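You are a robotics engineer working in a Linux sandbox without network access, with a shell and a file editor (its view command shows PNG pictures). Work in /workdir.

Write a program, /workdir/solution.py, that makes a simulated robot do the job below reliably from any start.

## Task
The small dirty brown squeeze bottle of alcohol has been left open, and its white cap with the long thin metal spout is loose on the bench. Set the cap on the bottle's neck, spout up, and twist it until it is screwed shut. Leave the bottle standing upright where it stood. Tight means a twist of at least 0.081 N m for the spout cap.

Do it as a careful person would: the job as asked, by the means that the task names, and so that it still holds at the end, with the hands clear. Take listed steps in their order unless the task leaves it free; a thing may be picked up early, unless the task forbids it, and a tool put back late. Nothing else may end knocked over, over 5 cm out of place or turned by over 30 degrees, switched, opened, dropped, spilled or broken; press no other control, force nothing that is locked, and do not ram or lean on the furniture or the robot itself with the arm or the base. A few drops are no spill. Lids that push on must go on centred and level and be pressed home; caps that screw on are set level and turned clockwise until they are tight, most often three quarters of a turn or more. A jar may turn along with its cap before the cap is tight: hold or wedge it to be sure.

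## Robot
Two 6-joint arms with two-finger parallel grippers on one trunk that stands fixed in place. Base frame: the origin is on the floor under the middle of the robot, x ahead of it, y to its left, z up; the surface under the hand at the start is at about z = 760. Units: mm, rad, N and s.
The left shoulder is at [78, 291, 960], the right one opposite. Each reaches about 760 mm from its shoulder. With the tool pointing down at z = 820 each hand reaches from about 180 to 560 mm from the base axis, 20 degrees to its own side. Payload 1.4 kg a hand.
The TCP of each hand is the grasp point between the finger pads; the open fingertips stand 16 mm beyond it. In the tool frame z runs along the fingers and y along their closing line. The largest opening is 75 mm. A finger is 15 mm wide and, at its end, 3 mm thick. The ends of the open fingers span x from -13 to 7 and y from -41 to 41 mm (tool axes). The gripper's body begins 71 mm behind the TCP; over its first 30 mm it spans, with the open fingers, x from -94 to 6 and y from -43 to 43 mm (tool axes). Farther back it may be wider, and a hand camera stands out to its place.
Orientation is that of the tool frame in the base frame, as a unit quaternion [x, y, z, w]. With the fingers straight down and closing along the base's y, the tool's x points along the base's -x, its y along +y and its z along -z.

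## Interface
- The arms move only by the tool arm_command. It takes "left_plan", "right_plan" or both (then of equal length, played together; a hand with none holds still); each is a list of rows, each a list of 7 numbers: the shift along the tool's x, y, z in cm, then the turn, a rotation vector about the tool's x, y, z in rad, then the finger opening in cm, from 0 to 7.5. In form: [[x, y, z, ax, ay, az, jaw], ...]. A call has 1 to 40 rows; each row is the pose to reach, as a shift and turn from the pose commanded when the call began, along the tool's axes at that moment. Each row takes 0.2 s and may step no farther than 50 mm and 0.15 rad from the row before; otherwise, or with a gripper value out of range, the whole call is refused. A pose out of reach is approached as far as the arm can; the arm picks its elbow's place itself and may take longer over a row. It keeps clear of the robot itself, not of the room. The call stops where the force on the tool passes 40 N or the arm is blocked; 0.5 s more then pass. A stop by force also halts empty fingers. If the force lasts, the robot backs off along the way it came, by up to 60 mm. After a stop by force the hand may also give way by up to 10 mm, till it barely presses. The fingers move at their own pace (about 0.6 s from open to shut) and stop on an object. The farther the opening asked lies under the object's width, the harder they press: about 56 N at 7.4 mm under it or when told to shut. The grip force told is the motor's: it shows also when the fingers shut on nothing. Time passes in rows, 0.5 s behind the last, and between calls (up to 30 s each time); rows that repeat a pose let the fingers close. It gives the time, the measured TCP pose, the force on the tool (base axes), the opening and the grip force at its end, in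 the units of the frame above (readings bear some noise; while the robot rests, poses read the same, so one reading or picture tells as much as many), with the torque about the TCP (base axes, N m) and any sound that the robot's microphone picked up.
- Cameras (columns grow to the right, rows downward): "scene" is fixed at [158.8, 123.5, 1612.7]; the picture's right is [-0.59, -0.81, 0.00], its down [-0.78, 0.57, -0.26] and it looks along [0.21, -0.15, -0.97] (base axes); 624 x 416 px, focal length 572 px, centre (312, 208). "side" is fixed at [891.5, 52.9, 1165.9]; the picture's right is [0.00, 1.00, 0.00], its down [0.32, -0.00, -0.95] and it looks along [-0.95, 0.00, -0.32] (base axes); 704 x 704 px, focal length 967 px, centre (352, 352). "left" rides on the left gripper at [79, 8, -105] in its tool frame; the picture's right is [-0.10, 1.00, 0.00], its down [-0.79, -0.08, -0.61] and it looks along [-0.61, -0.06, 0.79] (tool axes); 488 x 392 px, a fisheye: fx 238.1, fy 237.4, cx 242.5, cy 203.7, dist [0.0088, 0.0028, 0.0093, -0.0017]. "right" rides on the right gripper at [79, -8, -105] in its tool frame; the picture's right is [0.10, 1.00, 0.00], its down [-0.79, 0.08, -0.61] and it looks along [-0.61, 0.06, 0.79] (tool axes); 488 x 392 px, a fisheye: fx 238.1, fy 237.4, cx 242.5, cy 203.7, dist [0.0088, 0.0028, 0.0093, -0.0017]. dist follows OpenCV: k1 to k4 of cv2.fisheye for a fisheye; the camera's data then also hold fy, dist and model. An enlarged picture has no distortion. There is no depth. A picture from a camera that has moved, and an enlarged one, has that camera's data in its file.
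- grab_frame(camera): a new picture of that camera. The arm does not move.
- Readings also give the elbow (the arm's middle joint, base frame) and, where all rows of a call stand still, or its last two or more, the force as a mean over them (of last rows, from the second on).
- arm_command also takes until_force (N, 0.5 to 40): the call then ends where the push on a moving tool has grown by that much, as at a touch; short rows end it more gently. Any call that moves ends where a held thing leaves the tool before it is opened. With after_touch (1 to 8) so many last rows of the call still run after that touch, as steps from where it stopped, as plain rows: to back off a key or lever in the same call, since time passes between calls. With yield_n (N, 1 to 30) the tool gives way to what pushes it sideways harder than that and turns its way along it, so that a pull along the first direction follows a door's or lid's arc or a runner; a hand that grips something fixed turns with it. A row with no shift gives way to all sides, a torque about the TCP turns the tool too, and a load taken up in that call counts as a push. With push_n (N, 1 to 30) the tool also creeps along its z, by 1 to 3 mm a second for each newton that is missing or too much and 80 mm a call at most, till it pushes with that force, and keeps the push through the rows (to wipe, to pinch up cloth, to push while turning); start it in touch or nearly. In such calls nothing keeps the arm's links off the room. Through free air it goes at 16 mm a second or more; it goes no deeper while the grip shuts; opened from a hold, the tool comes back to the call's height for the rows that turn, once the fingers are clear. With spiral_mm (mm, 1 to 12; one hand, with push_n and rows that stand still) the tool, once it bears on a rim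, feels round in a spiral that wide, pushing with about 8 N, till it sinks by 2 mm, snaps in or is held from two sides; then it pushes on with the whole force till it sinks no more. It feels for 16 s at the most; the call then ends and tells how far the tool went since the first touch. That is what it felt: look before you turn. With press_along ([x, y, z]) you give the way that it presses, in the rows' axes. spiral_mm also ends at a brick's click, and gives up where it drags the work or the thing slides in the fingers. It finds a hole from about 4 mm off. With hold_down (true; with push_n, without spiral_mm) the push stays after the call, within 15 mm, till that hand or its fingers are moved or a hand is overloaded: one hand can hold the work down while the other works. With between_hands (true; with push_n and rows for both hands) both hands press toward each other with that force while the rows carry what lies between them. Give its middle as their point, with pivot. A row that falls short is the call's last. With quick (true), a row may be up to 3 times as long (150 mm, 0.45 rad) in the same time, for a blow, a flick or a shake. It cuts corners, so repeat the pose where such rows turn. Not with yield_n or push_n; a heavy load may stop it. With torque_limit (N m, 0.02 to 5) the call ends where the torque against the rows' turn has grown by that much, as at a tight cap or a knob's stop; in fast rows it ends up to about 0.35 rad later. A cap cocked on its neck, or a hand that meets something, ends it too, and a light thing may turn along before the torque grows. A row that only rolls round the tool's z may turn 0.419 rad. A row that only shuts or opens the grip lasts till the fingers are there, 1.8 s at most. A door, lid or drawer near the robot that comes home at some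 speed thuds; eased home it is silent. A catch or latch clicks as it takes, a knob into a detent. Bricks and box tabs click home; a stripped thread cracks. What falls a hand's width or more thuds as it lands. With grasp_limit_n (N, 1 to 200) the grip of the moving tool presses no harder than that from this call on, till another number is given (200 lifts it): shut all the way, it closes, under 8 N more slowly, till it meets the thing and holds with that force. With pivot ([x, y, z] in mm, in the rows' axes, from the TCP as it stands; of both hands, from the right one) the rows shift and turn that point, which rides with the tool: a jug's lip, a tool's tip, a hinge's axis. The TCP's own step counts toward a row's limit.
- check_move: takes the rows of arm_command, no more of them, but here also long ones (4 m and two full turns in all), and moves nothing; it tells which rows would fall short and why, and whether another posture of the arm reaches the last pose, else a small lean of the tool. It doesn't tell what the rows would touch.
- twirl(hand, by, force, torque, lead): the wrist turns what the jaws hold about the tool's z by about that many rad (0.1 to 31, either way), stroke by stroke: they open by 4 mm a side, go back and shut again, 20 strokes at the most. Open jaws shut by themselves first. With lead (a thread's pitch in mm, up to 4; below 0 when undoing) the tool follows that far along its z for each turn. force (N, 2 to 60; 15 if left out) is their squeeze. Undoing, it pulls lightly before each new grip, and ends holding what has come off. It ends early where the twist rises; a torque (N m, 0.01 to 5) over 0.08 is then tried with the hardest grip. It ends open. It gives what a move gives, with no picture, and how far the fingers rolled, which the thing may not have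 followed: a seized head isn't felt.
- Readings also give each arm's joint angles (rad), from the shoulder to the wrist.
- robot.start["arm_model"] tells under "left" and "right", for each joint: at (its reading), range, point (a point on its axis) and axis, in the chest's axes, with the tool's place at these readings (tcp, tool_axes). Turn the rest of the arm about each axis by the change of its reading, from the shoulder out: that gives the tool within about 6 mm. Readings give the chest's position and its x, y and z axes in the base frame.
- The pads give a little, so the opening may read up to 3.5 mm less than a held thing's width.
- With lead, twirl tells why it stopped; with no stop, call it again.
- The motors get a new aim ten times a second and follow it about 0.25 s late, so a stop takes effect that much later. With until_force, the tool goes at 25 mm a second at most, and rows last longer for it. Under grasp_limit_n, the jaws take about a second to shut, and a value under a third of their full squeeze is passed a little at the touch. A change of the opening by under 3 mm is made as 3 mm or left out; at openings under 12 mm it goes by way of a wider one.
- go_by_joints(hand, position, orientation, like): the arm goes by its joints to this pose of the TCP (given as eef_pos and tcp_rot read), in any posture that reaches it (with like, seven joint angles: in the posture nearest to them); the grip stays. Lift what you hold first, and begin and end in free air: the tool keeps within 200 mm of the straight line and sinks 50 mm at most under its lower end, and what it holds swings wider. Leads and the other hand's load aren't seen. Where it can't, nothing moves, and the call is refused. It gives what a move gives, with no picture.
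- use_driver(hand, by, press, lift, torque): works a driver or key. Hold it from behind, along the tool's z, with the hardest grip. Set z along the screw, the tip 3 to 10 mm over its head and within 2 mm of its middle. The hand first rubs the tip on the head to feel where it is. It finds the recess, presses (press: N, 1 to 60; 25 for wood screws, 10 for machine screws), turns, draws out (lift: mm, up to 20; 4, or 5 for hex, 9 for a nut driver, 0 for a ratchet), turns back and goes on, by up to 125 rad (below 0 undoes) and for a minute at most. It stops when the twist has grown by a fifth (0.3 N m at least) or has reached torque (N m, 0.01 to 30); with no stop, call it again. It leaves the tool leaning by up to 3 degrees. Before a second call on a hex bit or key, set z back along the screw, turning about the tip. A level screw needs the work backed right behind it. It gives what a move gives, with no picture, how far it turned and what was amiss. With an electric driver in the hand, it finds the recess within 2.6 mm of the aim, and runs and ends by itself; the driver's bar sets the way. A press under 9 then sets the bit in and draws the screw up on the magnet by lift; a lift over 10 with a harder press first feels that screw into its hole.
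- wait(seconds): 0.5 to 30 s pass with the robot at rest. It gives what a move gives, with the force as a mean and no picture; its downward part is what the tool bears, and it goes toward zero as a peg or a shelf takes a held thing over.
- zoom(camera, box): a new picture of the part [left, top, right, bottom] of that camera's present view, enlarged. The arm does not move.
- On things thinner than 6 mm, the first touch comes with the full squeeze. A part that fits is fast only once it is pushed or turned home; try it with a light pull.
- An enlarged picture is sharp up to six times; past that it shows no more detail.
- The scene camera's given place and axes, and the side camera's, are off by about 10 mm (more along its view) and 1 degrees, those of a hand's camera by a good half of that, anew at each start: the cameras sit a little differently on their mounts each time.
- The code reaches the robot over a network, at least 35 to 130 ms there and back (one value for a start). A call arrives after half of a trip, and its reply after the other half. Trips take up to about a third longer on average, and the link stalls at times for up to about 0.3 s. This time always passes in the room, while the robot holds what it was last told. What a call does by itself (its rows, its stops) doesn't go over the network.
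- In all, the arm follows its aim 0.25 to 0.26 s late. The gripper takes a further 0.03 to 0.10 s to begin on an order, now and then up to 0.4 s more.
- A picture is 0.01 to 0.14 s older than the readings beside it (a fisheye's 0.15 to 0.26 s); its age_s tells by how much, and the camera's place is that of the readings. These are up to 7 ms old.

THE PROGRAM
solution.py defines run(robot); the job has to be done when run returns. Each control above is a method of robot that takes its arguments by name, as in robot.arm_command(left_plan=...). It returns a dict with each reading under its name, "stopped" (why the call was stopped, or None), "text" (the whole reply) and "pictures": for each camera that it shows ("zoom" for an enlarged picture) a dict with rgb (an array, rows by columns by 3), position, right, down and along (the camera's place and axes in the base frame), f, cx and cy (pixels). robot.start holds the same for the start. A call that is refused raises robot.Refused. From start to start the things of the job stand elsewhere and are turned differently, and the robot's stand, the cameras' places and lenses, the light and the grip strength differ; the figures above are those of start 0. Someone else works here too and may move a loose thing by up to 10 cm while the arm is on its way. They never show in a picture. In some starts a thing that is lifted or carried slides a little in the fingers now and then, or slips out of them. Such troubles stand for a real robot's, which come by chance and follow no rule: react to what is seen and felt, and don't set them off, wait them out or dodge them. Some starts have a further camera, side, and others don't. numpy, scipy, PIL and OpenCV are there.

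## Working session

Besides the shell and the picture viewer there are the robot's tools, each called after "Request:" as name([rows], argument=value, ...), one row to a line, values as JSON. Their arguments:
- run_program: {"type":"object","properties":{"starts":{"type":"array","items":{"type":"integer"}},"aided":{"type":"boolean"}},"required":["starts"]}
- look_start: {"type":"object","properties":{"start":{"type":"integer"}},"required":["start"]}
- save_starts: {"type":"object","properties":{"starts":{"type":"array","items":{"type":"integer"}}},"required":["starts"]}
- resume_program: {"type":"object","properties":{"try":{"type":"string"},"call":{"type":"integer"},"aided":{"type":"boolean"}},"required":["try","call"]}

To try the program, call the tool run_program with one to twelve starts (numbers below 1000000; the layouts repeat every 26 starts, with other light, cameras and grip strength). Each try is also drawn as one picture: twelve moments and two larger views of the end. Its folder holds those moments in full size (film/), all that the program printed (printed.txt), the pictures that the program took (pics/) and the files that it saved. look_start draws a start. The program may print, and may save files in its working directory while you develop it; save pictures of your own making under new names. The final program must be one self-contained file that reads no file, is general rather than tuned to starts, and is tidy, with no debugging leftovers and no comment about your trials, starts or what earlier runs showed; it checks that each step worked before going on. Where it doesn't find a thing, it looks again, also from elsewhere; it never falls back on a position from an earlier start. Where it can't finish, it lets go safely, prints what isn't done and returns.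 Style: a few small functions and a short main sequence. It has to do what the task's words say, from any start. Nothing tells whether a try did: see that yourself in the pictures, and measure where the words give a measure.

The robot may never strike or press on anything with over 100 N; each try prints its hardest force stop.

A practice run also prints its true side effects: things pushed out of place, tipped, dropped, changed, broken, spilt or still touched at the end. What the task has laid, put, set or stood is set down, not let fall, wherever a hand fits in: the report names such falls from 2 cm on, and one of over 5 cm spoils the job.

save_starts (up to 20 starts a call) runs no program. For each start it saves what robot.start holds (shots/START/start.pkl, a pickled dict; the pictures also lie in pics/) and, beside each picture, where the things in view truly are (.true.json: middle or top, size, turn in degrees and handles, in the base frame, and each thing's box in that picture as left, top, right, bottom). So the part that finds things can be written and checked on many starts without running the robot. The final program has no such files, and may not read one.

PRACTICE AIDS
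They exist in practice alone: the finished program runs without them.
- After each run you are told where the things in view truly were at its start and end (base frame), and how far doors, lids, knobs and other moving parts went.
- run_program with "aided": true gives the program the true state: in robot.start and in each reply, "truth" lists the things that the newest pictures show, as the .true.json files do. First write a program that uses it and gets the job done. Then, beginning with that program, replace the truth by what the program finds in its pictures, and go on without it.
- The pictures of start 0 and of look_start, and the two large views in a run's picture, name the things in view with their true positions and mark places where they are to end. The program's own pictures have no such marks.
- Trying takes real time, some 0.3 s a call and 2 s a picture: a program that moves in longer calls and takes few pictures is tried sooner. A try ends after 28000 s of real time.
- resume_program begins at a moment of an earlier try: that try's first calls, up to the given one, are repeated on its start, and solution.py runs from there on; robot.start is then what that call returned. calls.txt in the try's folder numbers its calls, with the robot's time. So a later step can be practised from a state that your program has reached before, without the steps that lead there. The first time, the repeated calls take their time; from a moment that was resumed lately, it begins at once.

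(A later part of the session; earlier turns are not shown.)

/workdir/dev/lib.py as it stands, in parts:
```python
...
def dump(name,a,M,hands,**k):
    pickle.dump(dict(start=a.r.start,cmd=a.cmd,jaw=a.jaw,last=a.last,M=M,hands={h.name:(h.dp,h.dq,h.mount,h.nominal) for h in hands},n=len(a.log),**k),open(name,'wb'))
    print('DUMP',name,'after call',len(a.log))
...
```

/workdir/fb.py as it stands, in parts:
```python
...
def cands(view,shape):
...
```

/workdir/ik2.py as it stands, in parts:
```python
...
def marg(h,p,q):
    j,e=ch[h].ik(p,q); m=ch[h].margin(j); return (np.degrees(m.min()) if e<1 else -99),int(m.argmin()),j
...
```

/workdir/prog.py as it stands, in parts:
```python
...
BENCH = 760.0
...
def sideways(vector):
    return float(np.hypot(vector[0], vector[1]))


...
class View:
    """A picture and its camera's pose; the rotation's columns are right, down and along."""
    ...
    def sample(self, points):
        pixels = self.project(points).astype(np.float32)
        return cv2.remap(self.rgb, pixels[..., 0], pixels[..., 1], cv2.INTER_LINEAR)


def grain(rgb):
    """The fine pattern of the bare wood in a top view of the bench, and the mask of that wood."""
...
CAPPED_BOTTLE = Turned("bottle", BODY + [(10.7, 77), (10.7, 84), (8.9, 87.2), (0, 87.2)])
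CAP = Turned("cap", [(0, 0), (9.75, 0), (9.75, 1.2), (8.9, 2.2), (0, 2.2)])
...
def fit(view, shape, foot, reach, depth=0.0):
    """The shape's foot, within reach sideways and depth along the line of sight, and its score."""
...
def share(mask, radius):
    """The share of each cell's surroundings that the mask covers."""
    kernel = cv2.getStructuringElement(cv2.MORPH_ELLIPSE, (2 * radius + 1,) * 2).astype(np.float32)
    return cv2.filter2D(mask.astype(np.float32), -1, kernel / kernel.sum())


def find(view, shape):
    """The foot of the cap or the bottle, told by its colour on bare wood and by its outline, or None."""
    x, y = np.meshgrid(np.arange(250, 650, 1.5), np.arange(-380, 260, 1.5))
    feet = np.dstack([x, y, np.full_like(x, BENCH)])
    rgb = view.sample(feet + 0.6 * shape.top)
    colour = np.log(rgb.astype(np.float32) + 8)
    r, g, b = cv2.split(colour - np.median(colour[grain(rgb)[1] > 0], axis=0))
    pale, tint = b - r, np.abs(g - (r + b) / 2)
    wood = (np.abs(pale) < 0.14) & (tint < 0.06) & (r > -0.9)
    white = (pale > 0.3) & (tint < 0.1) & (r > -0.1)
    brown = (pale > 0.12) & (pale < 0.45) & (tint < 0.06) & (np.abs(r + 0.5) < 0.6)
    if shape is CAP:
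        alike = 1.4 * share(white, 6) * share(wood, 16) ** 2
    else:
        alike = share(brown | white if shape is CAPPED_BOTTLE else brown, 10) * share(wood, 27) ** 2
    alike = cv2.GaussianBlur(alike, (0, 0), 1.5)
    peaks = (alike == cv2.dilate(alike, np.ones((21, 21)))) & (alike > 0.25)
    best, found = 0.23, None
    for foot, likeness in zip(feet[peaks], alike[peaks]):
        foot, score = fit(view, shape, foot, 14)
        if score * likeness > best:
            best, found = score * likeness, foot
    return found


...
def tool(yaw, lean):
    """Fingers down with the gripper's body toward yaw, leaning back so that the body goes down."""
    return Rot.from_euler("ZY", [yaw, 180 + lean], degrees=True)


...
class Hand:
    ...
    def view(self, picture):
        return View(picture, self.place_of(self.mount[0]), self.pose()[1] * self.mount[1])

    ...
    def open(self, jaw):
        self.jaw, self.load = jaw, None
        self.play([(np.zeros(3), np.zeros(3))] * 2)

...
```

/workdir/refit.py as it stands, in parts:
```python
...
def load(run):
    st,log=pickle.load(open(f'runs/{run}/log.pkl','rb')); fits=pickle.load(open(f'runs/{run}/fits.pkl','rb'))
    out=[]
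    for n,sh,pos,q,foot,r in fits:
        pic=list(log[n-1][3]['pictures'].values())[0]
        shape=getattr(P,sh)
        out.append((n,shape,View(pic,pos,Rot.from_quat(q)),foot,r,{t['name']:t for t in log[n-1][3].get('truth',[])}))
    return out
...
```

```bash
cd /workdir && cat ik2.py; cat t25.py | head -40
```

```text
import numpy as np,cv2,pickle
from scipy.spatial.transform import Rotation as Rot
exec(open('dev/kin.py').read())
import prog as P
np.set_printoptions(precision=2,suppress=True,linewidth=200)
st=pickle.load(open('shots/0/start.pkl','rb'))
ch={h:Chain(st['arm_model'][h],np.array(st['chest position'] if 'chest position' in st else [0,0,960.])) for h in('left','right')}
def marg(h,p,q):
    j,e=ch[h].ik(p,q); m=ch[h].margin(j); return (np.degrees(m.min()) if e<1 else -99),int(m.argmin()),j
if __name__=='__main__':
    print(ch['left'].range, st['arm_model']['left']['range'])
    for lean in (20,25,32):
      for spot in ((380,10),(410,10),(440,10),(380,60),(410,60),(380,100),(350,60)):
        row=[]
        for yaw in range(15,111,8):
            q=P.tool(yaw,lean); p=np.array([*spot,843.])-q.apply(P.TIP)
            m,k,_=marg('left',p,q); row.append(f'{m:4.0f}/{k}')
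        b=np.degrees(np.arctan2(spot[1]-291,spot[0]-78))
        print(lean,spot,f'b+107={b+107:.0f}',' '.join(row))
    print('   yaw',list(range(15,111,8)))
import sys,pickle,glob,time,importlib.util
from refit import *
sp=importlib.util.spec_from_file_location('o','dev/prog_v2.py'); O=importlib.util.module_from_spec(sp); sp.loader.exec_module(O)
for d in sorted(glob.glob('runs/023*')):
    st,log=pickle.load(open(d+'/log.pkl','rb'))
    sc=log[2][3]['pictures']['scene']; mo,mn=O.BenchMap(O.View(sc)),BenchMap(View(sc))
    out=[]; t0=time.time(); cnt=0
    for i,(n,t,k,r,_) in enumerate(log[:110]):
        if t in('gleft','gright'):
            pic=r['pictures'][t[1:]]; a=mo.locate(O.View(pic)); b=mn.locate(View(pic)); cnt+=1
            out.append(t[1]+(('%.1f'%np.linalg.norm(a.position-b.position)) if a and b else ('N' if b else 'O' if a else 'X'))+('/%d'%len(mn.matches(b,4)) if b else ''))
    print(d[9:],*out,'%.1fs'%((time.time()-t0)/cnt))
```

```bash
cd /workdir && cat > t26.py <<'EOF'
from ik2 import *
homes=[(403,17),(415,-72),(519,-34),(510,-193),(459,-126),(482,-54),(464,-200),(497,-229),(378,-40),(423,-181),(404,-156),(389,-109),(400,60)]
ds=list(range(-172,-20,10))
for lean in (48,30,10):
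    print('lean',lean,'     ',' '.join(f'{d:6d}' for d in ds))
    for h in homes:
        b=np.degrees(np.arctan2(h[1]+291,h[0]-78)); row=[]
        for d in ds:
            q=P.tool(b+d,lean); p=np.array([*h,813.])
            m,k,_=marg('right',p,q); row.append(f'{m:4.0f}/{k}')
        print(f'{str(h):12s}',' '.join(row))
EOF
python t26.py
```

```text
lean 48         -172   -162   -152   -142   -132   -122   -112   -102    -92    -82    -72    -62    -52    -42    -32    -22
(403, 17)     -53/5  -43/5  -32/5  -19/5   -5/5    9/5   25/5   32/3   12/3  -99/3  -99/3  -99/3  -99/3  -99/3  -99/3  -99/3
(415, -72)    -53/5  -42/5  -31/5  -18/5   -3/5   12/5   27/5   39/3   23/3    7/3  -13/3  -99/3  -99/3  -99/3  -99/3  -99/3
(519, -34)    -54/5  -45/5  -34/5  -22/5   -9/5    5/5   20/5   16/3  -99/3  -99/3  -99/3  -99/3  -99/3  -99/3  -99/3  -99/3
(510, -193)   -55/5  -44/5  -33/5  -21/5   -7/5    8/5   23/5   35/3   16/3  -13/3  -99/3  -99/3  -99/3  -99/3  -99/3  -99/3
(459, -126)   -54/5  -43/5  -32/5  -19/5   -5/5   10/5   26/5   38/3   21/3    3/3  -99/3  -99/3  -99/3  -99/3  -99/3  -99/3
(482, -54)    -54/5  -44/5  -33/5  -21/5   -7/5    7/5   23/5   29/3    5/3  -99/3  -99/3  -99/3  -99/3  -99/3  -99/3  -99/3
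(464, -200)   -54/5  -43/5  -31/5  -18/5   -4/5   11/5   26/5   41/4   25/3    9/3   -7/3  -99/3  -99/3  -99/3  -99/3  -99/3
(497, -229)   -55/5  -44/5  -33/5  -20/5   -6/5    9/5   24/5   39/3   21/3    2/3  -99/3  -99/3  -99/3  -99/3  -99/3  -99/3
(378, -40)    -53/5  -42/5  -30/5  -16/5   -2/5   13/5   29/5   40/3   24/3    9/3   -7/3  -99/3  -99/3  -99/3  -99/3  -99/3
(423, -181)   -54/5  -42/5  -30/5  -16/5   -1/5   14/5   30/5   41/4   29/3   16/3    3/3   -9/3  -99/3  -99/3  -99/3  -99/3
(404, -156)   -53/5  -41/5  -29/5  -15/5    0/5   16/5   31/5   41/4   30/3   17/3    5/3   -6/3  -20/3  -99/3  -99/3  -99/3
(389, -109)   -53/5  -41/5  -29/5  -15/5    0/5   16/5   31/5   41/4   29/3   15/3    3/3   -9/3  -99/3  -99/3  -99/3  -99/3
(400, 60)     -53/5  -43/5  -32/5  -20/5   -7/5    8/5   23/5   26/3   -5/3  -99/3  -99/3  -99/3  -99/3  -99/3  -99/3  -99/3
lean 30         -172   -162   -152   -142   -132   -122   -112   -102    -92    -82    -72    -62    -52    -42    -32    -22
(403, 17)     -52/5  -40/5  -28/5  -16/5   -4/5    9/5   21/5   32/5   23/3    9/3  -99/3  -99/3  -99/3  -99/3  -99/3  -99/3
(415, -72)    -52/5  -40/5  -27/5  -15/5   -2/5   10/5   22/5   34/5   32/3   22/3   12/3    1/3  -16/3  -99/3  -99/3  -99/3
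(519, -34)    -53/5  -42/5  -30/5  -18/5   -6/5    6/5   18/5   19/3  -99/3  -99/3  -99/3  -99/3  -99/3  -99/3  -99/3  -99/3
(510, -193)   -53/5  -41/5  -30/5  -17/5   -5/5    7/5   19/5   31/5   25/3   13/3   -5/3  -99/3  -99/3  -99/3  -99/3  -99/3
(459, -126)   -53/5  -40/5  -28/5  -16/5   -3/5    9/5   21/5   33/5   30/3   19/3    8/3   -5/3  -99/3  -99/3  -99/3  -99/3
(482, -54)    -53/5  -41/5  -29/5  -17/5   -5/5    7/5   19/5   31/5   18/3   -5/3  -99/3  -99/3  -99/3  -99/3  -99/3  -99/3
(464, -200)   -53/5  -41/5  -28/5  -16/5   -3/5    9/5   21/5   33/5   34/3   24/3   14/3    4/3   -8/3  -99/3  -99/3  -99/3
(497, -229)   -53/5  -41/5  -29/5  -17/5   -5/5    8/5   20/5   32/5   29/3   18/3    7/3  -13/3  -99/3  -99/3  -99/3  -99/3
(378, -40)    -51/5  -39/5  -27/5  -14/5   -1/5   11/5   23/5   35/5   33/3   24/3   14/3    5/3   -6/3  -99/3  -99/3  -99/3
(423, -181)   -52/5  -40/5  -27/5  -14/5   -1/5   11/5   23/5   35/5   38/3   29/3   21/3   13/3    6/3   -1/3   -8/3  -15/3
(404, -156)   -52/5  -39/5  -26/5  -13/5   -0/5   12/5   24/5   36/5   39/3   30/3   22/3   15/3    8/3    2/3   -4/3   -9/3
(389, -109)   -52/5  -39/5  -26/5  -13/5   -0/5   12/5   24/5   36/5   38/3   29/3   21/3   13/3    6/3   -1/3   -8/3  -14/3
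(400, 60)     -52/5  -40/5  -29/5  -17/5   -4/5    8/5   20/5   29/3   14/3  -99/3  -99/3  -99/3  -99/3  -99/3  -99/3  -99/3
lean 10         -172   -162   -152   -142   -132   -122   -112   -102    -92    -82    -72    -62    -52    -42    -32    -22
(403, 17)     -52/5  -40/5  -29/5  -17/5   -6/5    5/5   15/5   26/5   28/3   22/3   17/3   11/3    4/3  -99/3  -99/3  -99/3
(415, -72)    -52/5  -40/5  -29/5  -17/5   -6/5    5/5   16/5   26/5   36/3   32/3   28/3   24/3   20/3   17/3   14/3   12/3
(519, -34)    -53/5  -41/5  -30/5  -19/5   -8/5    3/5   13/5   14/3  -99/3  -99/3  -99/3  -99/3  -99/3  -99/3  -99/3  -99/3
(510, -193)   -53/5  -42/5  -30/5  -19/5   -8/5    3/5   14/5   24/5   29/3   24/3   19/3   14/3    7/3   -1/3  -99/3  -99/3
(459, -126)   -53/5  -41/5  -29/5  -18/5   -7/5    4/5   15/5   25/5   34/3   30/3   25/3   21/3   17/3   13/3   10/3    7/3
(482, -54)    -53/5  -41/5  -30/5  -18/5   -7/5    4/5   14/5   25/5   23/3   16/3    8/3  -99/3  -99/3  -99/3  -99/3  -99/3
(464, -200)   -53/5  -41/5  -30/5  -18/5   -7/5    4/5   15/5   25/5   35/5   33/3   29/3   26/3   22/3   19/3   16/3   14/3
(497, -229)   -54/5  -42/5  -30/5  -19/5   -8/5    3/5   14/5   24/5   33/3   29/3   24/3   20/3   15/3   11/3    7/3    3/3
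(378, -40)    -52/5  -40/5  -28/5  -17/5   -5/5    6/5   16/5   27/5   37/5   34/3   30/3   26/3   23/3   20/3   17/3   15/3
(423, -181)   -53/5  -41/5  -29/5  -17/5   -6/5    5/5   16/5   26/5   36/5   38/3   35/3   32/3   29/3   26/3   24/3   22/3
(404, -156)   -53/5  -40/5  -28/5  -17/5   -5/5    6/5   17/5   27/5   37/5   39/3   36/3   33/3   30/3   27/3   25/3   24/3
(389, -109)   -52/5  -40/5  -28/5  -16/5   -5/5    6/5   17/5   27/5   37/5   38/3   35/3   32/3   29/3   26/3   24/3   22/3
(400, 60)     -52/5  -40/5  -29/5  -18/5   -7/5    4/5   15/5   25/5   20/3   13/3    1/3  -99/3  -99/3  -99/3  -99/3  -99/3
```

```bash
cd /workdir && cat > gr.py <<'EOF'
import pickle,sys,glob,numpy as np
from scipy.spatial.transform import Rotation as Rot
rows=[]
for d in sorted(sum([glob.glob(f'runs/{a}*') for a in sys.argv[1:]],[])):
    if not glob.glob(d+'/log.pkl'): continue
    st,log=pickle.load(open(d+'/log.pkl','rb')); R=dict(st)
    for i,(n,t,k,r,_) in enumerate(log):
        g0=R['right_finger_gap']; R.update(r)
        if n=='arm_command' and 'right_plan' in k and 'grasp_limit_n' in k and g0>40:
            T={t['name']:t for t in r.get('truth',[])}
            b=T.get('alcohol squeeze bottle')
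            if not b: continue
            y=Rot.from_quat(R['right_tcp_rot']).apply([0,1,0]); a=np.degrees(np.arctan2(y[1],y[0]))
            rows.append(((b['yaw']-a+90)%180-90,R['right_finger_gap'],R['right_grip_force'],T.get('bottle side',{}).get('now'),d[5:]))
rows.sort()
print('  '.join(f'{a:.0f}:{g}/{F}/{s}' for a,g,F,s,d in rows))
EOF
python gr.py 023 027 028
```

```text
-89:34.6/11.8/-0.0  -88:34.6/15.6/-0.0  -84:34.1/15.9/-0.0  -84:34.1/15.7/-0.0  -78:33.9/15.9/-0.0  -77:33.9/15.5/-0.0  -75:34.4/13.2/-0.0  -75:34.0/14.2/-0.0  -63:34.4/14.2/-0.0  -63:34.0/13.0/-0.0  -46:33.8/13.4/0.8  -43:33.8/13.1/0.9  -43:34.1/13.2/0.8  -41:33.6/11.6/1.0  -40:33.6/10.7/1.0  -37:33.6/10.9/1.0  -35:33.2/12.7/1.4  -34:33.2/12.5/1.4  -34:33.4/11.9/1.3  -32:33.2/10.9/1.3  -27:32.8/10.0/1.9  -25:33.2/7.8/1.8  -23:32.8/9.1/2.1  -21:32.6/8.8/2.2  -20:32.5/9.2/2.5  -17:32.5/8.2/2.3  -17:32.5/8.4/2.3  -17:33.2/7.0/1.6  -16:33.1/6.9/1.6  -15:33.1/7.2/1.7  -14:32.4/7.7/2.1  -14:33.0/7.2/1.7  -14:32.8/6.7/1.6  -13:32.5/7.9/2.2  -13:32.7/7.9/1.9  -12:32.5/7.8/2.1  -11:32.2/7.2/2.2  -8:32.2/7.9/2.3  -8:32.5/7.7/2.1  -8:32.2/8.7/2.3  -8:32.2/7.8/2.3  -8:32.2/8.0/2.3  -7:32.8/6.8/1.8  -4:32.2/8.4/2.4  7:33.1/6.7/1.5  8:32.9/6.7/1.5  10:32.3/8.0/2.3  11:32.3/7.8/2.3  13:32.9/7.0/1.6  14:32.1/8.3/2.4  14:32.3/8.4/2.3  14:32.5/8.3/2.1  15:32.5/7.9/2.0  15:32.5/7.7/2.1  15:32.5/7.7/2.1  15:32.5/8.0/2.1  32:33.1/11.2/1.7  32:33.1/11.8/1.6  35:33.3/13.5/1.3  38:33.7/14.1/1.3  63:34.4/9.6/-0.0  63:34.2/15.8/-0.0  63:34.2/14.8/-0.0  63:34.4/9.9/-0.0  63:34.2/14.6/-0.0  63:34.2/15.2/-0.0  63:34.4/11.1/-0.0  63:34.2/10.0/-0.0  64:34.4/10.0/-0.0  64:34.2/15.9/-0.0  64:34.2/15.3/-0.0  65:34.2/10.6/-0.0  71:34.2/13.0/-0.0  71:34.2/13.6/-0.0  71:34.2/14.4/-0.0  71:33.9/12.5/-0.0  71:34.2/13.0/-0.0  72:33.9/14.4/-0.0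  74:34.2/14.5/-0.0  78:33.8/16.7/-0.0  78:34.0/16.2/-0.0  78:34.0/16.5/-0.0  79:34.0/16.5/-0.0  79:33.8/17.0/-0.0  79:34.0/16.0/-0.0  80:33.8/15.2/-0.0  80:33.8/14.9/-0.0
```

```bash
cd /workdir && cat > fe.py <<'EOF'
import pickle,sys,glob,json,numpy as np
import prog as P
from fb import cands
def items():
    for d in sorted(glob.glob('shots/[0-9]*')):
        st=pickle.load(open(d+'/start.pkl','rb'))
        T=json.load(open(glob.glob(d+'/pics/*scene.true.json')[0])); T=T if isinstance(T,list) else T.get('things',T)
        yield d,P.View(st['pictures']['scene']),{t['name']:t for t in T},(P.CAP,P.BOTTLE)
    for d in sorted(glob.glob('runs/02[3-9]*')):
        if not glob.glob(d+'/log.pkl'): continue
        st,log=pickle.load(open(d+'/log.pkl','rb'))
        sc=[r for n,t,k,r,_ in log if t=='gscene']
        if len(sc)<4: continue
        for r,sh in ((sc[1],(P.CAP,P.BOTTLE)),(sc[-1],(P.CAPPED_BOTTLE,))):
            T={t['name']:t for t in r.get('truth',[])}
            if sh[0] is P.CAPPED_BOTTLE and T.get('spout cap',{'centre':[0,0,0]})['centre'][2]<860: continue
            yield d,P.View(r['pictures']['scene']),T,sh
if __name__=='__main__':
    rows=[]
    for d,v,T,shapes in items():
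        for sh in shapes:
            nm='spout cap' if sh is P.CAP else 'alcohol squeeze bottle'
            key='cap' if sh is P.CAP else 'bottle' if sh is P.BOTTLE else 'capped'
            res,out=cands(v,sh)
            tr=np.array(T[nm]['centre']) if nm in T else np.zeros(3)
            rows.append((d,key,nm in T,res is not None and P.sideways(res-tr)<35,res is not None,[(P.sideways(f-tr)<35,s,l,f) for f,s,l in out]))
    pickle.dump(rows,open('v/fe.pkl','wb'))
    for key in ('cap','bottle','capped'):
        R=[r for r in rows if r[1]==key]
        print(key,len(R),'right',sum(r[3] for r in R),'wrong',[r[0] for r in R if r[4] and not r[3]],'missed',[r[0] for r in R if r[2] and not r[4]])
        tr=sorted([(round(s*l,2),round(s,2),round(float(l),2),r[0]) for r in R for t,s,l,f in r[5] if t])
        fa=sorted([(round(s*l,2),round(s,2),round(float(l),2),r[0],f[:2].round().tolist()) for r in R for t,s,l,f in r[5] if not t],reverse=True)
        print(' true low',[(float(a),float(b),c,d) for a,b,c,d in tr[:9]]); print(' true low score',sorted(float(t[1]) for t in tr)[:8])
        print(' false high',[(float(a),float(b),c,d,e) for a,b,c,d,e in fa[:6]]); print(' false high score',sorted([(float(t[1]),t[2]) for t in fa],reverse=True)[:12])
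EOF
sed -i 's/(alike > 0.25)/(alike > 0.15)/' prog.py; time python fe.py
```

```text
cap 96 right 88 wrong [] missed ['shots/111', 'shots/119', 'shots/15', 'shots/27', 'shots/30', 'shots/4', 'shots/44', 'shots/59']
 true low [(0.10000000149011612, 0.5799999833106995, 0.17, 'shots/4'), (0.10999999940395355, 0.6600000262260437, 0.16, 'shots/111'), (0.11999999731779099, 0.5199999809265137, 0.23, 'shots/44'), (0.17000000178813934, 0.7099999785423279, 0.24, 'shots/59'), (0.17000000178813934, 0.75, 0.23, 'shots/119'), (0.20000000298023224, 0.7599999904632568, 0.27, 'shots/30'), (0.23999999463558197, 0.7099999785423279, 0.34, 'shots/10'), (0.2800000011920929, 0.7099999785423279, 0.4, 'shots/3'), (0.2800000011920929, 0.7200000286102295, 0.39, 'shots/6')]
 true low score [0.5199999809265137, 0.5799999833106995, 0.6600000262260437, 0.6700000166893005, 0.6800000071525574, 0.6800000071525574, 0.6800000071525574, 0.6800000071525574]
 false high [(0.20999999344348907, 0.6100000143051147, 0.34, 'runs/027_start19', [431.0, -71.0]), (0.20999999344348907, 0.47999998927116394, 0.43, 'shots/163', [649.0, 11.0]), (0.20000000298023224, 0.6200000047683716, 0.32, 'runs/023_start19', [431.0, -71.0]), (0.20000000298023224, 0.5199999809265137, 0.39, 'shots/163', [650.0, 95.0]), (0.18000000715255737, 0.6499999761581421, 0.28, 'shots/29', [637.0, 277.0]), (0.18000000715255737, 0.6499999761581421, 0.28, 'runs/027_start34', [431.0, -55.0])]
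 false high score [(0.6800000071525574, 0.17), (0.6700000166893005, 0.26), (0.6700000166893005, 0.23), (0.6600000262260437, 0.25), (0.6600000262260437, 0.24), (0.6600000262260437, 0.24), (0.6600000262260437, 0.23), (0.6600000262260437, 0.17), (0.6600000262260437, 0.16), (0.6600000262260437, 0.15), (0.6600000262260437, 0.15), (0.6499999761581421, 0.28)]
bottle 96 right 84 wrong [] missed ['shots/119', 'shots/145', 'shots/197', 'shots/22', 'shots/27', 'shots/36', 'shots/39', 'shots/4', 'shots/59', 'shots/67', 'shots/93', 'runs/028_start41']
 true low [(0.10000000149011612, 0.5400000214576721, 0.18, 'shots/59'), (0.11999999731779099, 0.5099999904632568, 0.24, 'shots/22'), (0.14000000059604645, 0.5299999713897705, 0.25, 'shots/119'), (0.17000000178813934, 0.6000000238418579, 0.29, 'shots/36'), (0.18000000715255737, 0.5299999713897705, 0.34, 'shots/197'), (0.20000000298023224, 0.5299999713897705, 0.38, 'shots/145'), (0.20000000298023224, 0.5799999833106995, 0.34, 'runs/028_start41'), (0.20999999344348907, 0.5400000214576721, 0.39, 'shots/67'), (0.20999999344348907, 0.6000000238418579, 0.35, 'shots/27')]
 true low score [0.5099999904632568, 0.5199999809265137, 0.5199999809265137, 0.5199999809265137, 0.5199999809265137, 0.5199999809265137, 0.5299999713897705, 0.5299999713897705]
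 false high [(0.20999999344348907, 0.5099999904632568, 0.4, 'shots/15', [549.0, 274.0]), (0.1599999964237213, 0.5400000214576721, 0.31, 'shots/15', [254.0, 46.0]), (0.15000000596046448, 0.5099999904632568, 0.29, 'shots/18', [610.0, 273.0]), (0.15000000596046448, 0.44999998807907104, 0.34, 'shots/18', [292.0, 48.0]), (0.15000000596046448, 0.28999999165534973, 0.52, 'shots/85', [647.0, 184.0]), (0.14000000059604645, 0.36000001430511475, 0.39, 'shots/93', [244.0, -41.0])]
 false high score [(0.5400000214576721, 0.31), (0.5099999904632568, 0.4), (0.5099999904632568, 0.29), (0.5099999904632568, 0.17), (0.5, 0.26), (0.5, 0.2), (0.49000000953674316, 0.23), (0.47999998927116394, 0.19), (0.47999998927116394, 0.17), (0.47999998927116394, 0.16), (0.47999998927116394, 0.15), (0.44999998807907104, 0.34)]
capped 31 right 31 wrong [] missed []
 true low [(0.2800000011920929, 0.6399999856948853, 0.44, 'runs/028_start40'), (0.28999999165534973, 0.6399999856948853, 0.46, 'runs/028_start40'), (0.3100000023841858, 0.5699999928474426, 0.54, 'runs/028_start39'), (0.3199999928474426, 0.5400000214576721, 0.6, 'runs/027_start31'), (0.3199999928474426, 0.6000000238418579, 0.54, 'runs/023_start21'), (0.3199999928474426, 0.6100000143051147, 0.53, 'runs/027_start34'), (0.3199999928474426, 0.6100000143051147, 0.53, 'runs/028_start36'), (0.3199999928474426, 0.6299999952316284, 0.51, 'runs/028_start38'), (0.33000001311302185, 0.6100000143051147, 0.53, 'runs/023_start20')]
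 true low score [0.5400000214576721, 0.550000011920929, 0.550000011920929, 0.550000011920929, 0.5699999928474426, 0.5699999928474426, 0.5799999833106995, 0.5799999833106995]
 false high [(0.15000000596046448, 0.3400000035762787, 0.44, 'runs/023_start25', [319.0, -394.0]), (0.11999999731779099, 0.4099999964237213, 0.29, 'runs/027_start26', [629.0, 267.0]), (0.11999999731779099, 0.38999998569488525, 0.29, 'runs/023_start24', [239.0, -43.0]), (0.11999999731779099, 0.3700000047683716, 0.33, 'runs/028_start14', [230.0, -58.0]), (0.11999999731779099, 0.30000001192092896, 0.42, 'runs/027_start26', [235.0, 50.0]), (0.10999999940395355, 0.4099999964237213, 0.27, 'runs/028_start33', [568.0, 271.0])]
 false high score [(0.49000000953674316, 0.16), (0.49000000953674316, 0.15), (0.47999998927116394, 0.19), (0.4699999988079071, 0.19), (0.46000000834465027, 0.19), (0.46000000834465027, 0.19), (0.44999998807907104, 0.22), (0.44999998807907104, 0.19), (0.44999998807907104, 0.17), (0.44999998807907104, 0.17), (0.4399999976158142, 0.22), (0.4399999976158142, 0.21)]
real	0m46.683s
user	0m40.276s
sys	0m6.203s
```

```bash
cd /workdir && cat > fe2.py <<'EOF'
import pickle,numpy as np,cv2
import prog as P
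from prog import *
from fe import items
def comps(view,shape):
    x, y = np.meshgrid(np.arange(250, 650, 1.5), np.arange(-380, 260, 1.5))
    feet = np.dstack([x, y, np.full_like(x, BENCH)])
    rgb = view.sample(feet + 0.6 * shape.top)
    colour = np.log(rgb.astype(np.float32) + 8)
    r, g, b = cv2.split(colour - np.median(colour[grain(rgb)[1] > 0], axis=0))
    pale, tint = b - r, np.abs(g - (r + b) / 2)
    wood = (np.abs(pale) < 0.14) & (tint < 0.06) & (r > -0.9)
    white = (pale > 0.3) & (tint < 0.1) & (r > -0.1)
    brown = (pale > 0.12) & (pale < 0.45) & (tint < 0.06) & (np.abs(r + 0.5) < 0.6)
    if shape is CAP: a,w=share(white,6),share(wood,16)
    else: a,w=share(brown|white if shape is CAPPED_BOTTLE else brown,10),share(wood,27)
    alike=cv2.GaussianBlur(a*w,(0,0),1.5)
    peaks = (alike == cv2.dilate(alike, np.ones((21, 21)))) & (alike > 0.15)
    out=[]
    for foot,aa,ww in zip(feet[peaks],a[peaks],w[peaks]):
        f,s=fit(view,shape,foot,14); out.append((f,s,aa,ww,foot))
    return out
if __name__=='__main__':
    rows=[]
    for d,v,T,shapes in items():
        for sh in shapes:
            nm='spout cap' if sh is P.CAP else 'alcohol squeeze bottle'
            key='cap' if sh is P.CAP else 'bottle' if sh is P.BOTTLE else 'capped'
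            if nm not in T: continue
            tr=np.array(T[nm]['centre'])
            rows.append((d,key,[(P.sideways(c[0]-tr)<35,*c) for c in comps(v,sh)]))
    pickle.dump(rows,open('v/fe2.pkl','wb'))
EOF
time python fe2.py; cat > fe3.py <<'EOF'
import pickle,numpy as np
rows=pickle.load(open('v/fe2.pkl','rb'))
def ev(name,f,reach):
    print('==',name,reach)
    for key in ('cap','bottle','capped'):
        sh=np.array([78,291 if key=='cap' else -291]); res=[]
        for d,k,C in rows:
            if k!=key: continue
            C=[c for c in C if np.hypot(*(c[5][:2]-sh))<reach]
            t=max([f(c[2],c[3],c[4]) for c in C if c[0]],default=0); fa=max([(f(c[2],c[3],c[4]),tuple(c[1][:2].round())) for c in C if not c[0]],default=(0,0))
            res.append((t,fa[0],d,fa[1]))
        print(key,'true low',[f'{t:.2f} {d[-6:]}' for t,fa,d,_ in sorted(res)[:6]],'false hi',[f'{fa:.2f} {np.array(p)}' for t,fa,d,p in sorted(res,key=lambda r:-r[1])[:3]],'ratio',[f'{t/(fa+1e-3):.2f} {d[-6:]}' for t,fa,d,_ in sorted(res,key=lambda r:r[0]/(r[1]+1e-3))[:5]])
ev('s a w2',lambda s,a,w:s*a*w*w,999)
ev('s a w2',lambda s,a,w:s*a*w*w,580)
ev('s a w',lambda s,a,w:s*a*w,580)
ev('s2 a w',lambda s,a,w:s*s*a*w,580)
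ev('s3 a w',lambda s,a,w:s**3*a*w,580)
EOF
python fe3.py
```

```text
== s a w2 999
cap true low ['0.05 ots/15', '0.05 ots/27', '0.07 hots/4', '0.08 ts/111', '0.09 ots/44', '0.13 ots/59'] false hi ['0.16 [431. -71.]', '0.16 [649.  11.]', '0.16 [431. -71.]'] ratio ['0.47 ots/15', '0.55 ots/27', '0.87 ots/59', '0.88 ots/44', '0.89 ts/111']
bottle true low ['0.04 ots/93', '0.10 ots/59', '0.12 ots/22', '0.13 ts/119', '0.17 ots/36', '0.19 ts/197'] false hi ['0.22 [549. 274.]', '0.16 [292.  48.]', '0.15 [647. 184.]'] ratio ['0.30 ots/93', '0.87 ots/59', '1.37 ots/22', '1.59 tart41', '1.60 ots/15']
capped true low ['0.30 tart40', '0.32 tart39', '0.33 tart38', '0.33 tart21', '0.33 tart36', '0.33 tart31'] false hi ['0.16 [ 319. -394.]', '0.13 [230. -58.]', '0.13 [235.  50.]'] ratio ['2.28 tart25', '2.83 tart26', '2.96 tart14', '3.03 tart32', '3.25 tart34']
== s a w2 580
cap true low ['0.05 ots/15', '0.05 ots/27', '0.07 hots/4', '0.08 ts/111', '0.09 ots/44', '0.13 ots/59'] false hi ['0.16 [431. -71.]', '0.16 [431. -71.]', '0.15 [604. 279.]'] ratio ['0.55 ots/27', '0.63 ots/15', '0.87 ots/59', '0.98 ots/44', '1.39 ots/30']
bottle true low ['0.04 ots/93', '0.10 ots/59', '0.12 ots/22', '0.13 ts/119', '0.17 ots/36', '0.19 ts/197'] false hi ['0.17 [254.  46.]', '0.16 [292.  48.]', '0.15 [244. -41.]'] ratio ['0.30 ots/93', '1.37 ots/22', '1.59 tart41', '1.68 ts/171', '1.76 ots/36']
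capped true low ['0.30 tart40', '0.32 tart39', '0.33 tart38', '0.33 tart21', '0.33 tart36', '0.33 tart31'] false hi ['0.16 [ 319. -394.]', '0.13 [230. -58.]', '0.13 [235.  50.]'] ratio ['2.28 tart25', '2.83 tart26', '2.96 tart14', '3.03 tart32', '3.38 tart24']
== s a w 580
cap true low ['0.11 ots/27', '0.14 hots/4', '0.14 ots/44', '0.15 ots/15', '0.17 ts/111', '0.25 ots/59'] false hi ['0.26 [431. -71.]', '0.25 [431. -55.]', '0.25 [647. 220.]'] ratio ['0.60 ots/27', '0.79 ots/44', '0.82 ots/15', '1.14 hots/4', '1.22 ots/59']
bottle true low ['0.09 ots/93', '0.20 ots/59', '0.23 ots/22', '0.25 ts/119', '0.30 ots/36', '0.30 ts/197'] false hi ['0.25 [254.  46.]', '0.23 [292.  48.]', '0.19 [236. 239.]'] ratio ['0.49 ots/93', '1.43 ots/18', '1.72 ots/15', '1.91 ts/171', '1.93 ots/22']
capped true low ['0.41 tart31', '0.41 tart39', '0.43 tart40', '0.44 tart21', '0.44 tart20', '0.44 tart36'] false hi ['0.19 [ 319. -394.]', '0.18 [548. -27.]', '0.17 [567. -62.]'] ratio ['2.35 tart25', '2.51 tart40', '2.53 tart17', '2.77 tart14', '2.87 tart34']
== s2 a w 580
cap true low ['0.05 ots/27', '0.07 ots/44', '0.08 hots/4', '0.11 ots/15', '0.11 ts/111', '0.18 ots/59'] false hi ['0.16 [431. -55.]', '0.16 [431. -71.]', '0.16 [521. -73.]'] ratio ['0.62 ots/27', '1.08 ots/15', '1.20 ots/44', '1.28 ots/59', '1.51 ots/30']
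bottle true low ['0.04 ots/93', '0.11 ots/59', '0.12 ots/22', '0.13 ts/119', '0.16 ts/197', '0.16 ts/145'] false hi ['0.14 [254.  46.]', '0.12 [592. -16.]', '0.09 [575.  -2.]'] ratio ['0.55 ots/93', '1.46 ots/18', '1.85 ots/15', '2.11 ots/67', '2.19 ots/33']
capped true low ['0.22 tart31', '0.24 tart39', '0.24 tart23', '0.24 tart33', '0.24 tart33', '0.25 tart28'] false hi ['0.08 [567. -62.]', '0.08 [548. -27.]', '0.07 [ 536. -367.]'] ratio ['3.32 tart40', '3.44 tart17', '3.77 tart21', '3.80 tart33', '3.85 tart33']
== s3 a w 580
cap true low ['0.03 ots/27', '0.04 ots/44', '0.05 hots/4', '0.07 ts/111', '0.08 ots/15', '0.13 ots/59'] false hi ['0.10 [521. -73.]', '0.10 [431. -55.]', '0.10 [461.  13.]'] ratio ['0.61 ots/27', '1.34 ots/59', '1.41 ots/15', '1.73 tart39', '1.78 ots/44']
bottle true low ['0.02 ots/93', '0.06 ots/59', '0.06 ots/22', '0.07 ts/119', '0.08 ts/197', '0.09 ts/145'] false hi ['0.08 [592. -16.]', '0.07 [254.  46.]', '0.05 [575.  -2.]'] ratio ['0.47 ots/93', '1.17 ots/18', '1.96 ots/67', '1.99 ots/15', '2.00 ots/33']
capped true low ['0.12 tart31', '0.13 tart23', '0.13 tart33', '0.13 tart33', '0.14 tart39', '0.14 tart28'] false hi ['0.04 [567. -62.]', '0.04 [548. -27.]', '0.03 [542.  38.]'] ratio ['4.11 tart33', '4.17 tart33', '4.37 tart40', '4.62 tart17', '4.83 tart21']
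real	1m10.696s
user	1m0.609s
sys	0m10.059s
```

```bash
cd /workdir && python - <<'EOF'
import pickle,cv2,numpy as np
ims=[]
for n in (93,59,119,197,27,15):
    st=pickle.load(open(f'shots/{n}/start.pkl','rb')); im=st['pictures']['scene']['rgb']
    im=cv2.resize(im,(624,int(624*im.shape[0]/im.shape[1]))); im=np.pad(im,((0,max(0,470-im.shape[0])),(0,0),(0,0)))[:470].copy()
    cv2.putText(im,str(n),(5,20),0,0.7,(255,255,0),2); ims.append(im)
cv2.imwrite('v/hard.png',np.vstack([np.hstack(ims[k:k+2]) for k in (0,2,4)])[...,::-1])
EOF
```

```text
(no output)
```

View /workdir/v/hard.png

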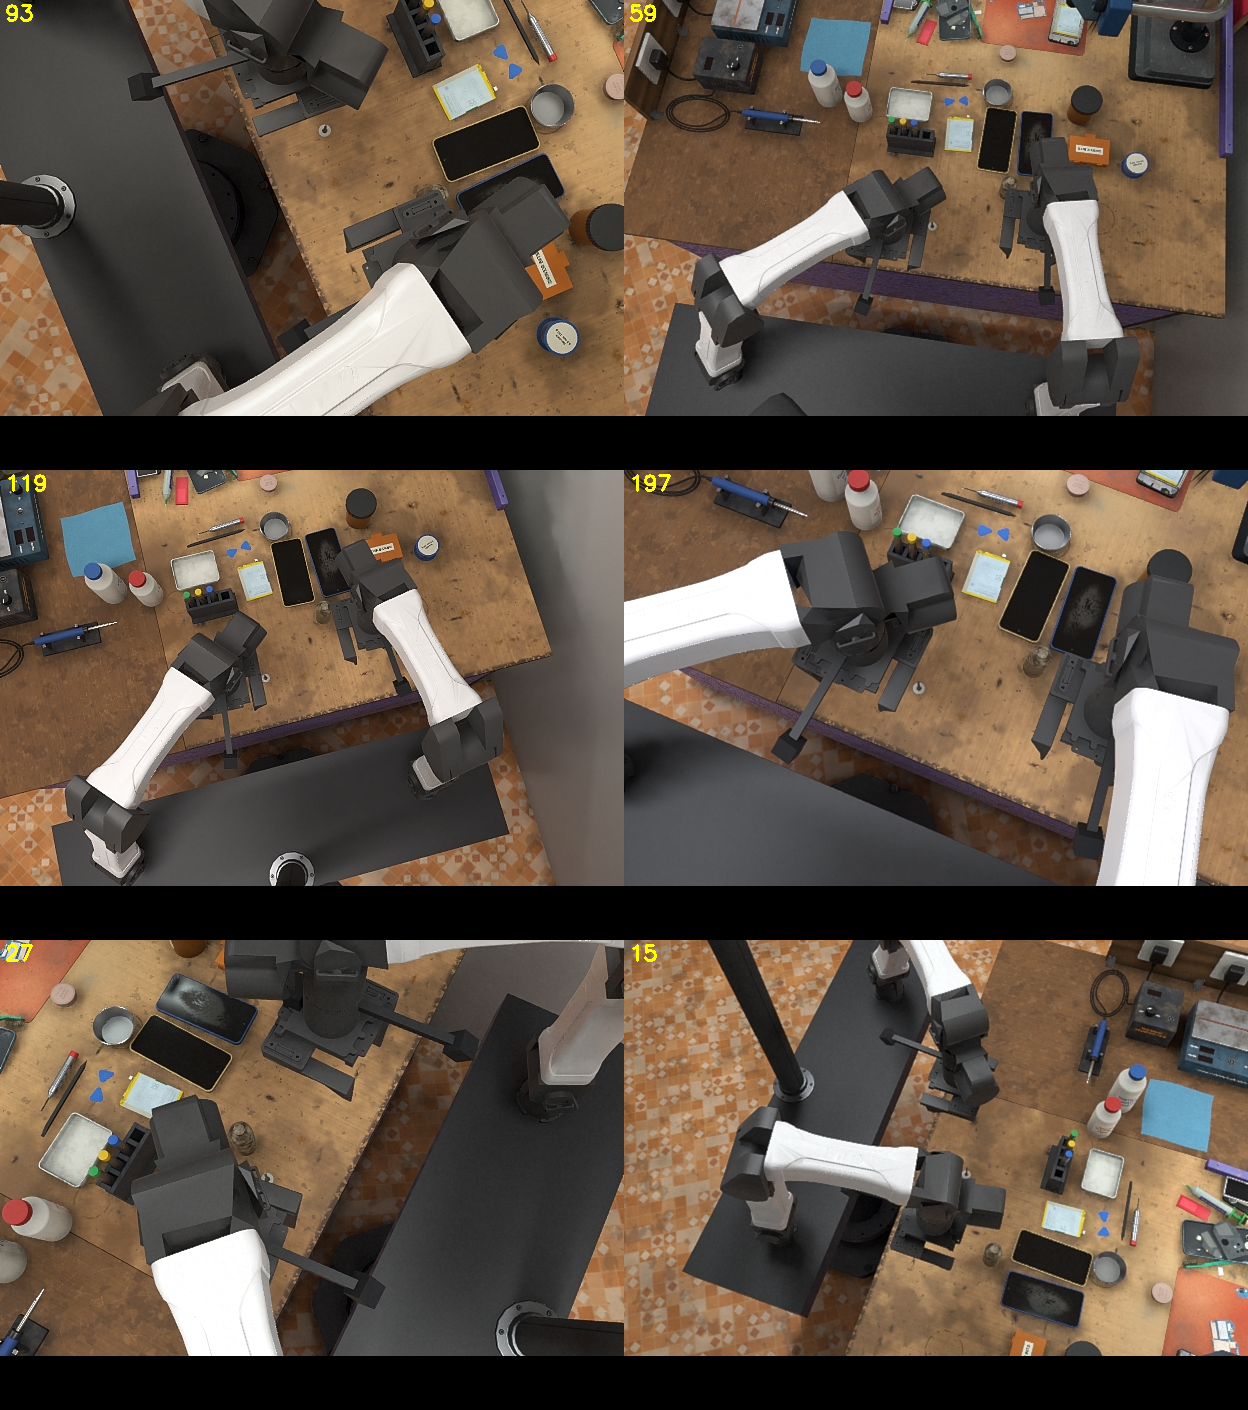

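```bash
cd /workdir && cat >> fe3.py <<'EOF'
print()
rows=[r for r in rows if r[0].startswith('runs')]
ev('runs only s2 a w',lambda s,a,w:s*s*a*w,580)
EOF
python fe3.py | tail -4; python - <<'EOF'
import pickle,numpy as np
rows=pickle.load(open('/workdir/v/fe2.pkl','rb'))
for key in ('cap','bottle'):
    print(key,np.round(sorted(max([c[2]**2*c[3]*c[4] for c in C if c[0]],default=0) for d,k,C in rows if k==key),2)[:40])
    print(key,np.round(sorted(max([c[3]*c[4] for c in C if c[0]],default=0) for d,k,C in rows if k==key),2)[:20])
EOF
```

```text
== runs only s2 a w 580
cap true low ['0.25 tart26', '0.25 tart26', '0.27 tart31', '0.27 tart39', '0.27 tart21', '0.27 tart17'] false hi ['0.16 [431. -55.]', '0.16 [431. -71.]', '0.16 [521. -73.]'] ratio ['1.67 tart39', '1.73 tart26', '1.73 tart34', '1.73 tart26', '1.79 tart38']
bottle true low ['0.18 tart41', '0.21 tart28', '0.22 tart33', '0.22 tart33', '0.23 tart31', '0.24 tart19'] false hi ['0.08 [568.  -2.]', '0.08 [568.  -2.]', '0.06 [262. 227.]'] ratio ['2.78 tart33', '2.80 tart33', '3.31 tart41', '4.16 tart19', '4.32 tart19']
capped true low ['0.22 tart31', '0.24 tart39', '0.24 tart23', '0.24 tart33', '0.24 tart33', '0.25 tart28'] false hi ['0.08 [567. -62.]', '0.08 [548. -27.]', '0.07 [ 536. -367.]'] ratio ['3.32 tart40', '3.44 tart17', '3.77 tart21', '3.80 tart33', '3.85 tart33']
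cap [0.05 0.07 0.08 0.11 0.11 0.18 0.19 0.23 0.23 0.24 0.25 0.25 0.25 0.25
 0.25 0.25 0.25 0.25 0.25 0.25 0.26 0.26 0.26 0.26 0.26 0.26 0.26 0.26
 0.27 0.27 0.27 0.27 0.27 0.27 0.27 0.27 0.27 0.27 0.27 0.27]
cap [0.2  0.21 0.24 0.25 0.27 0.35 0.36 0.39 0.47 0.48 0.49 0.5  0.5  0.51
 0.51 0.52 0.52 0.53 0.53 0.53]
bottle [0.04 0.11 0.12 0.13 0.16 0.16 0.17 0.17 0.18 0.18 0.18 0.18 0.18 0.19
 0.2  0.2  0.2  0.21 0.21 0.21 0.21 0.21 0.21 0.21 0.21 0.21 0.22 0.22
 0.22 0.22 0.22 0.22 0.22 0.22 0.23 0.23 0.23 0.24 0.24 0.24]
bottle [0.22 0.38 0.44 0.47 0.5  0.54 0.55 0.55 0.56 0.57 0.58 0.6  0.61 0.61
 0.61 0.62 0.62 0.62 0.62 0.64]
```

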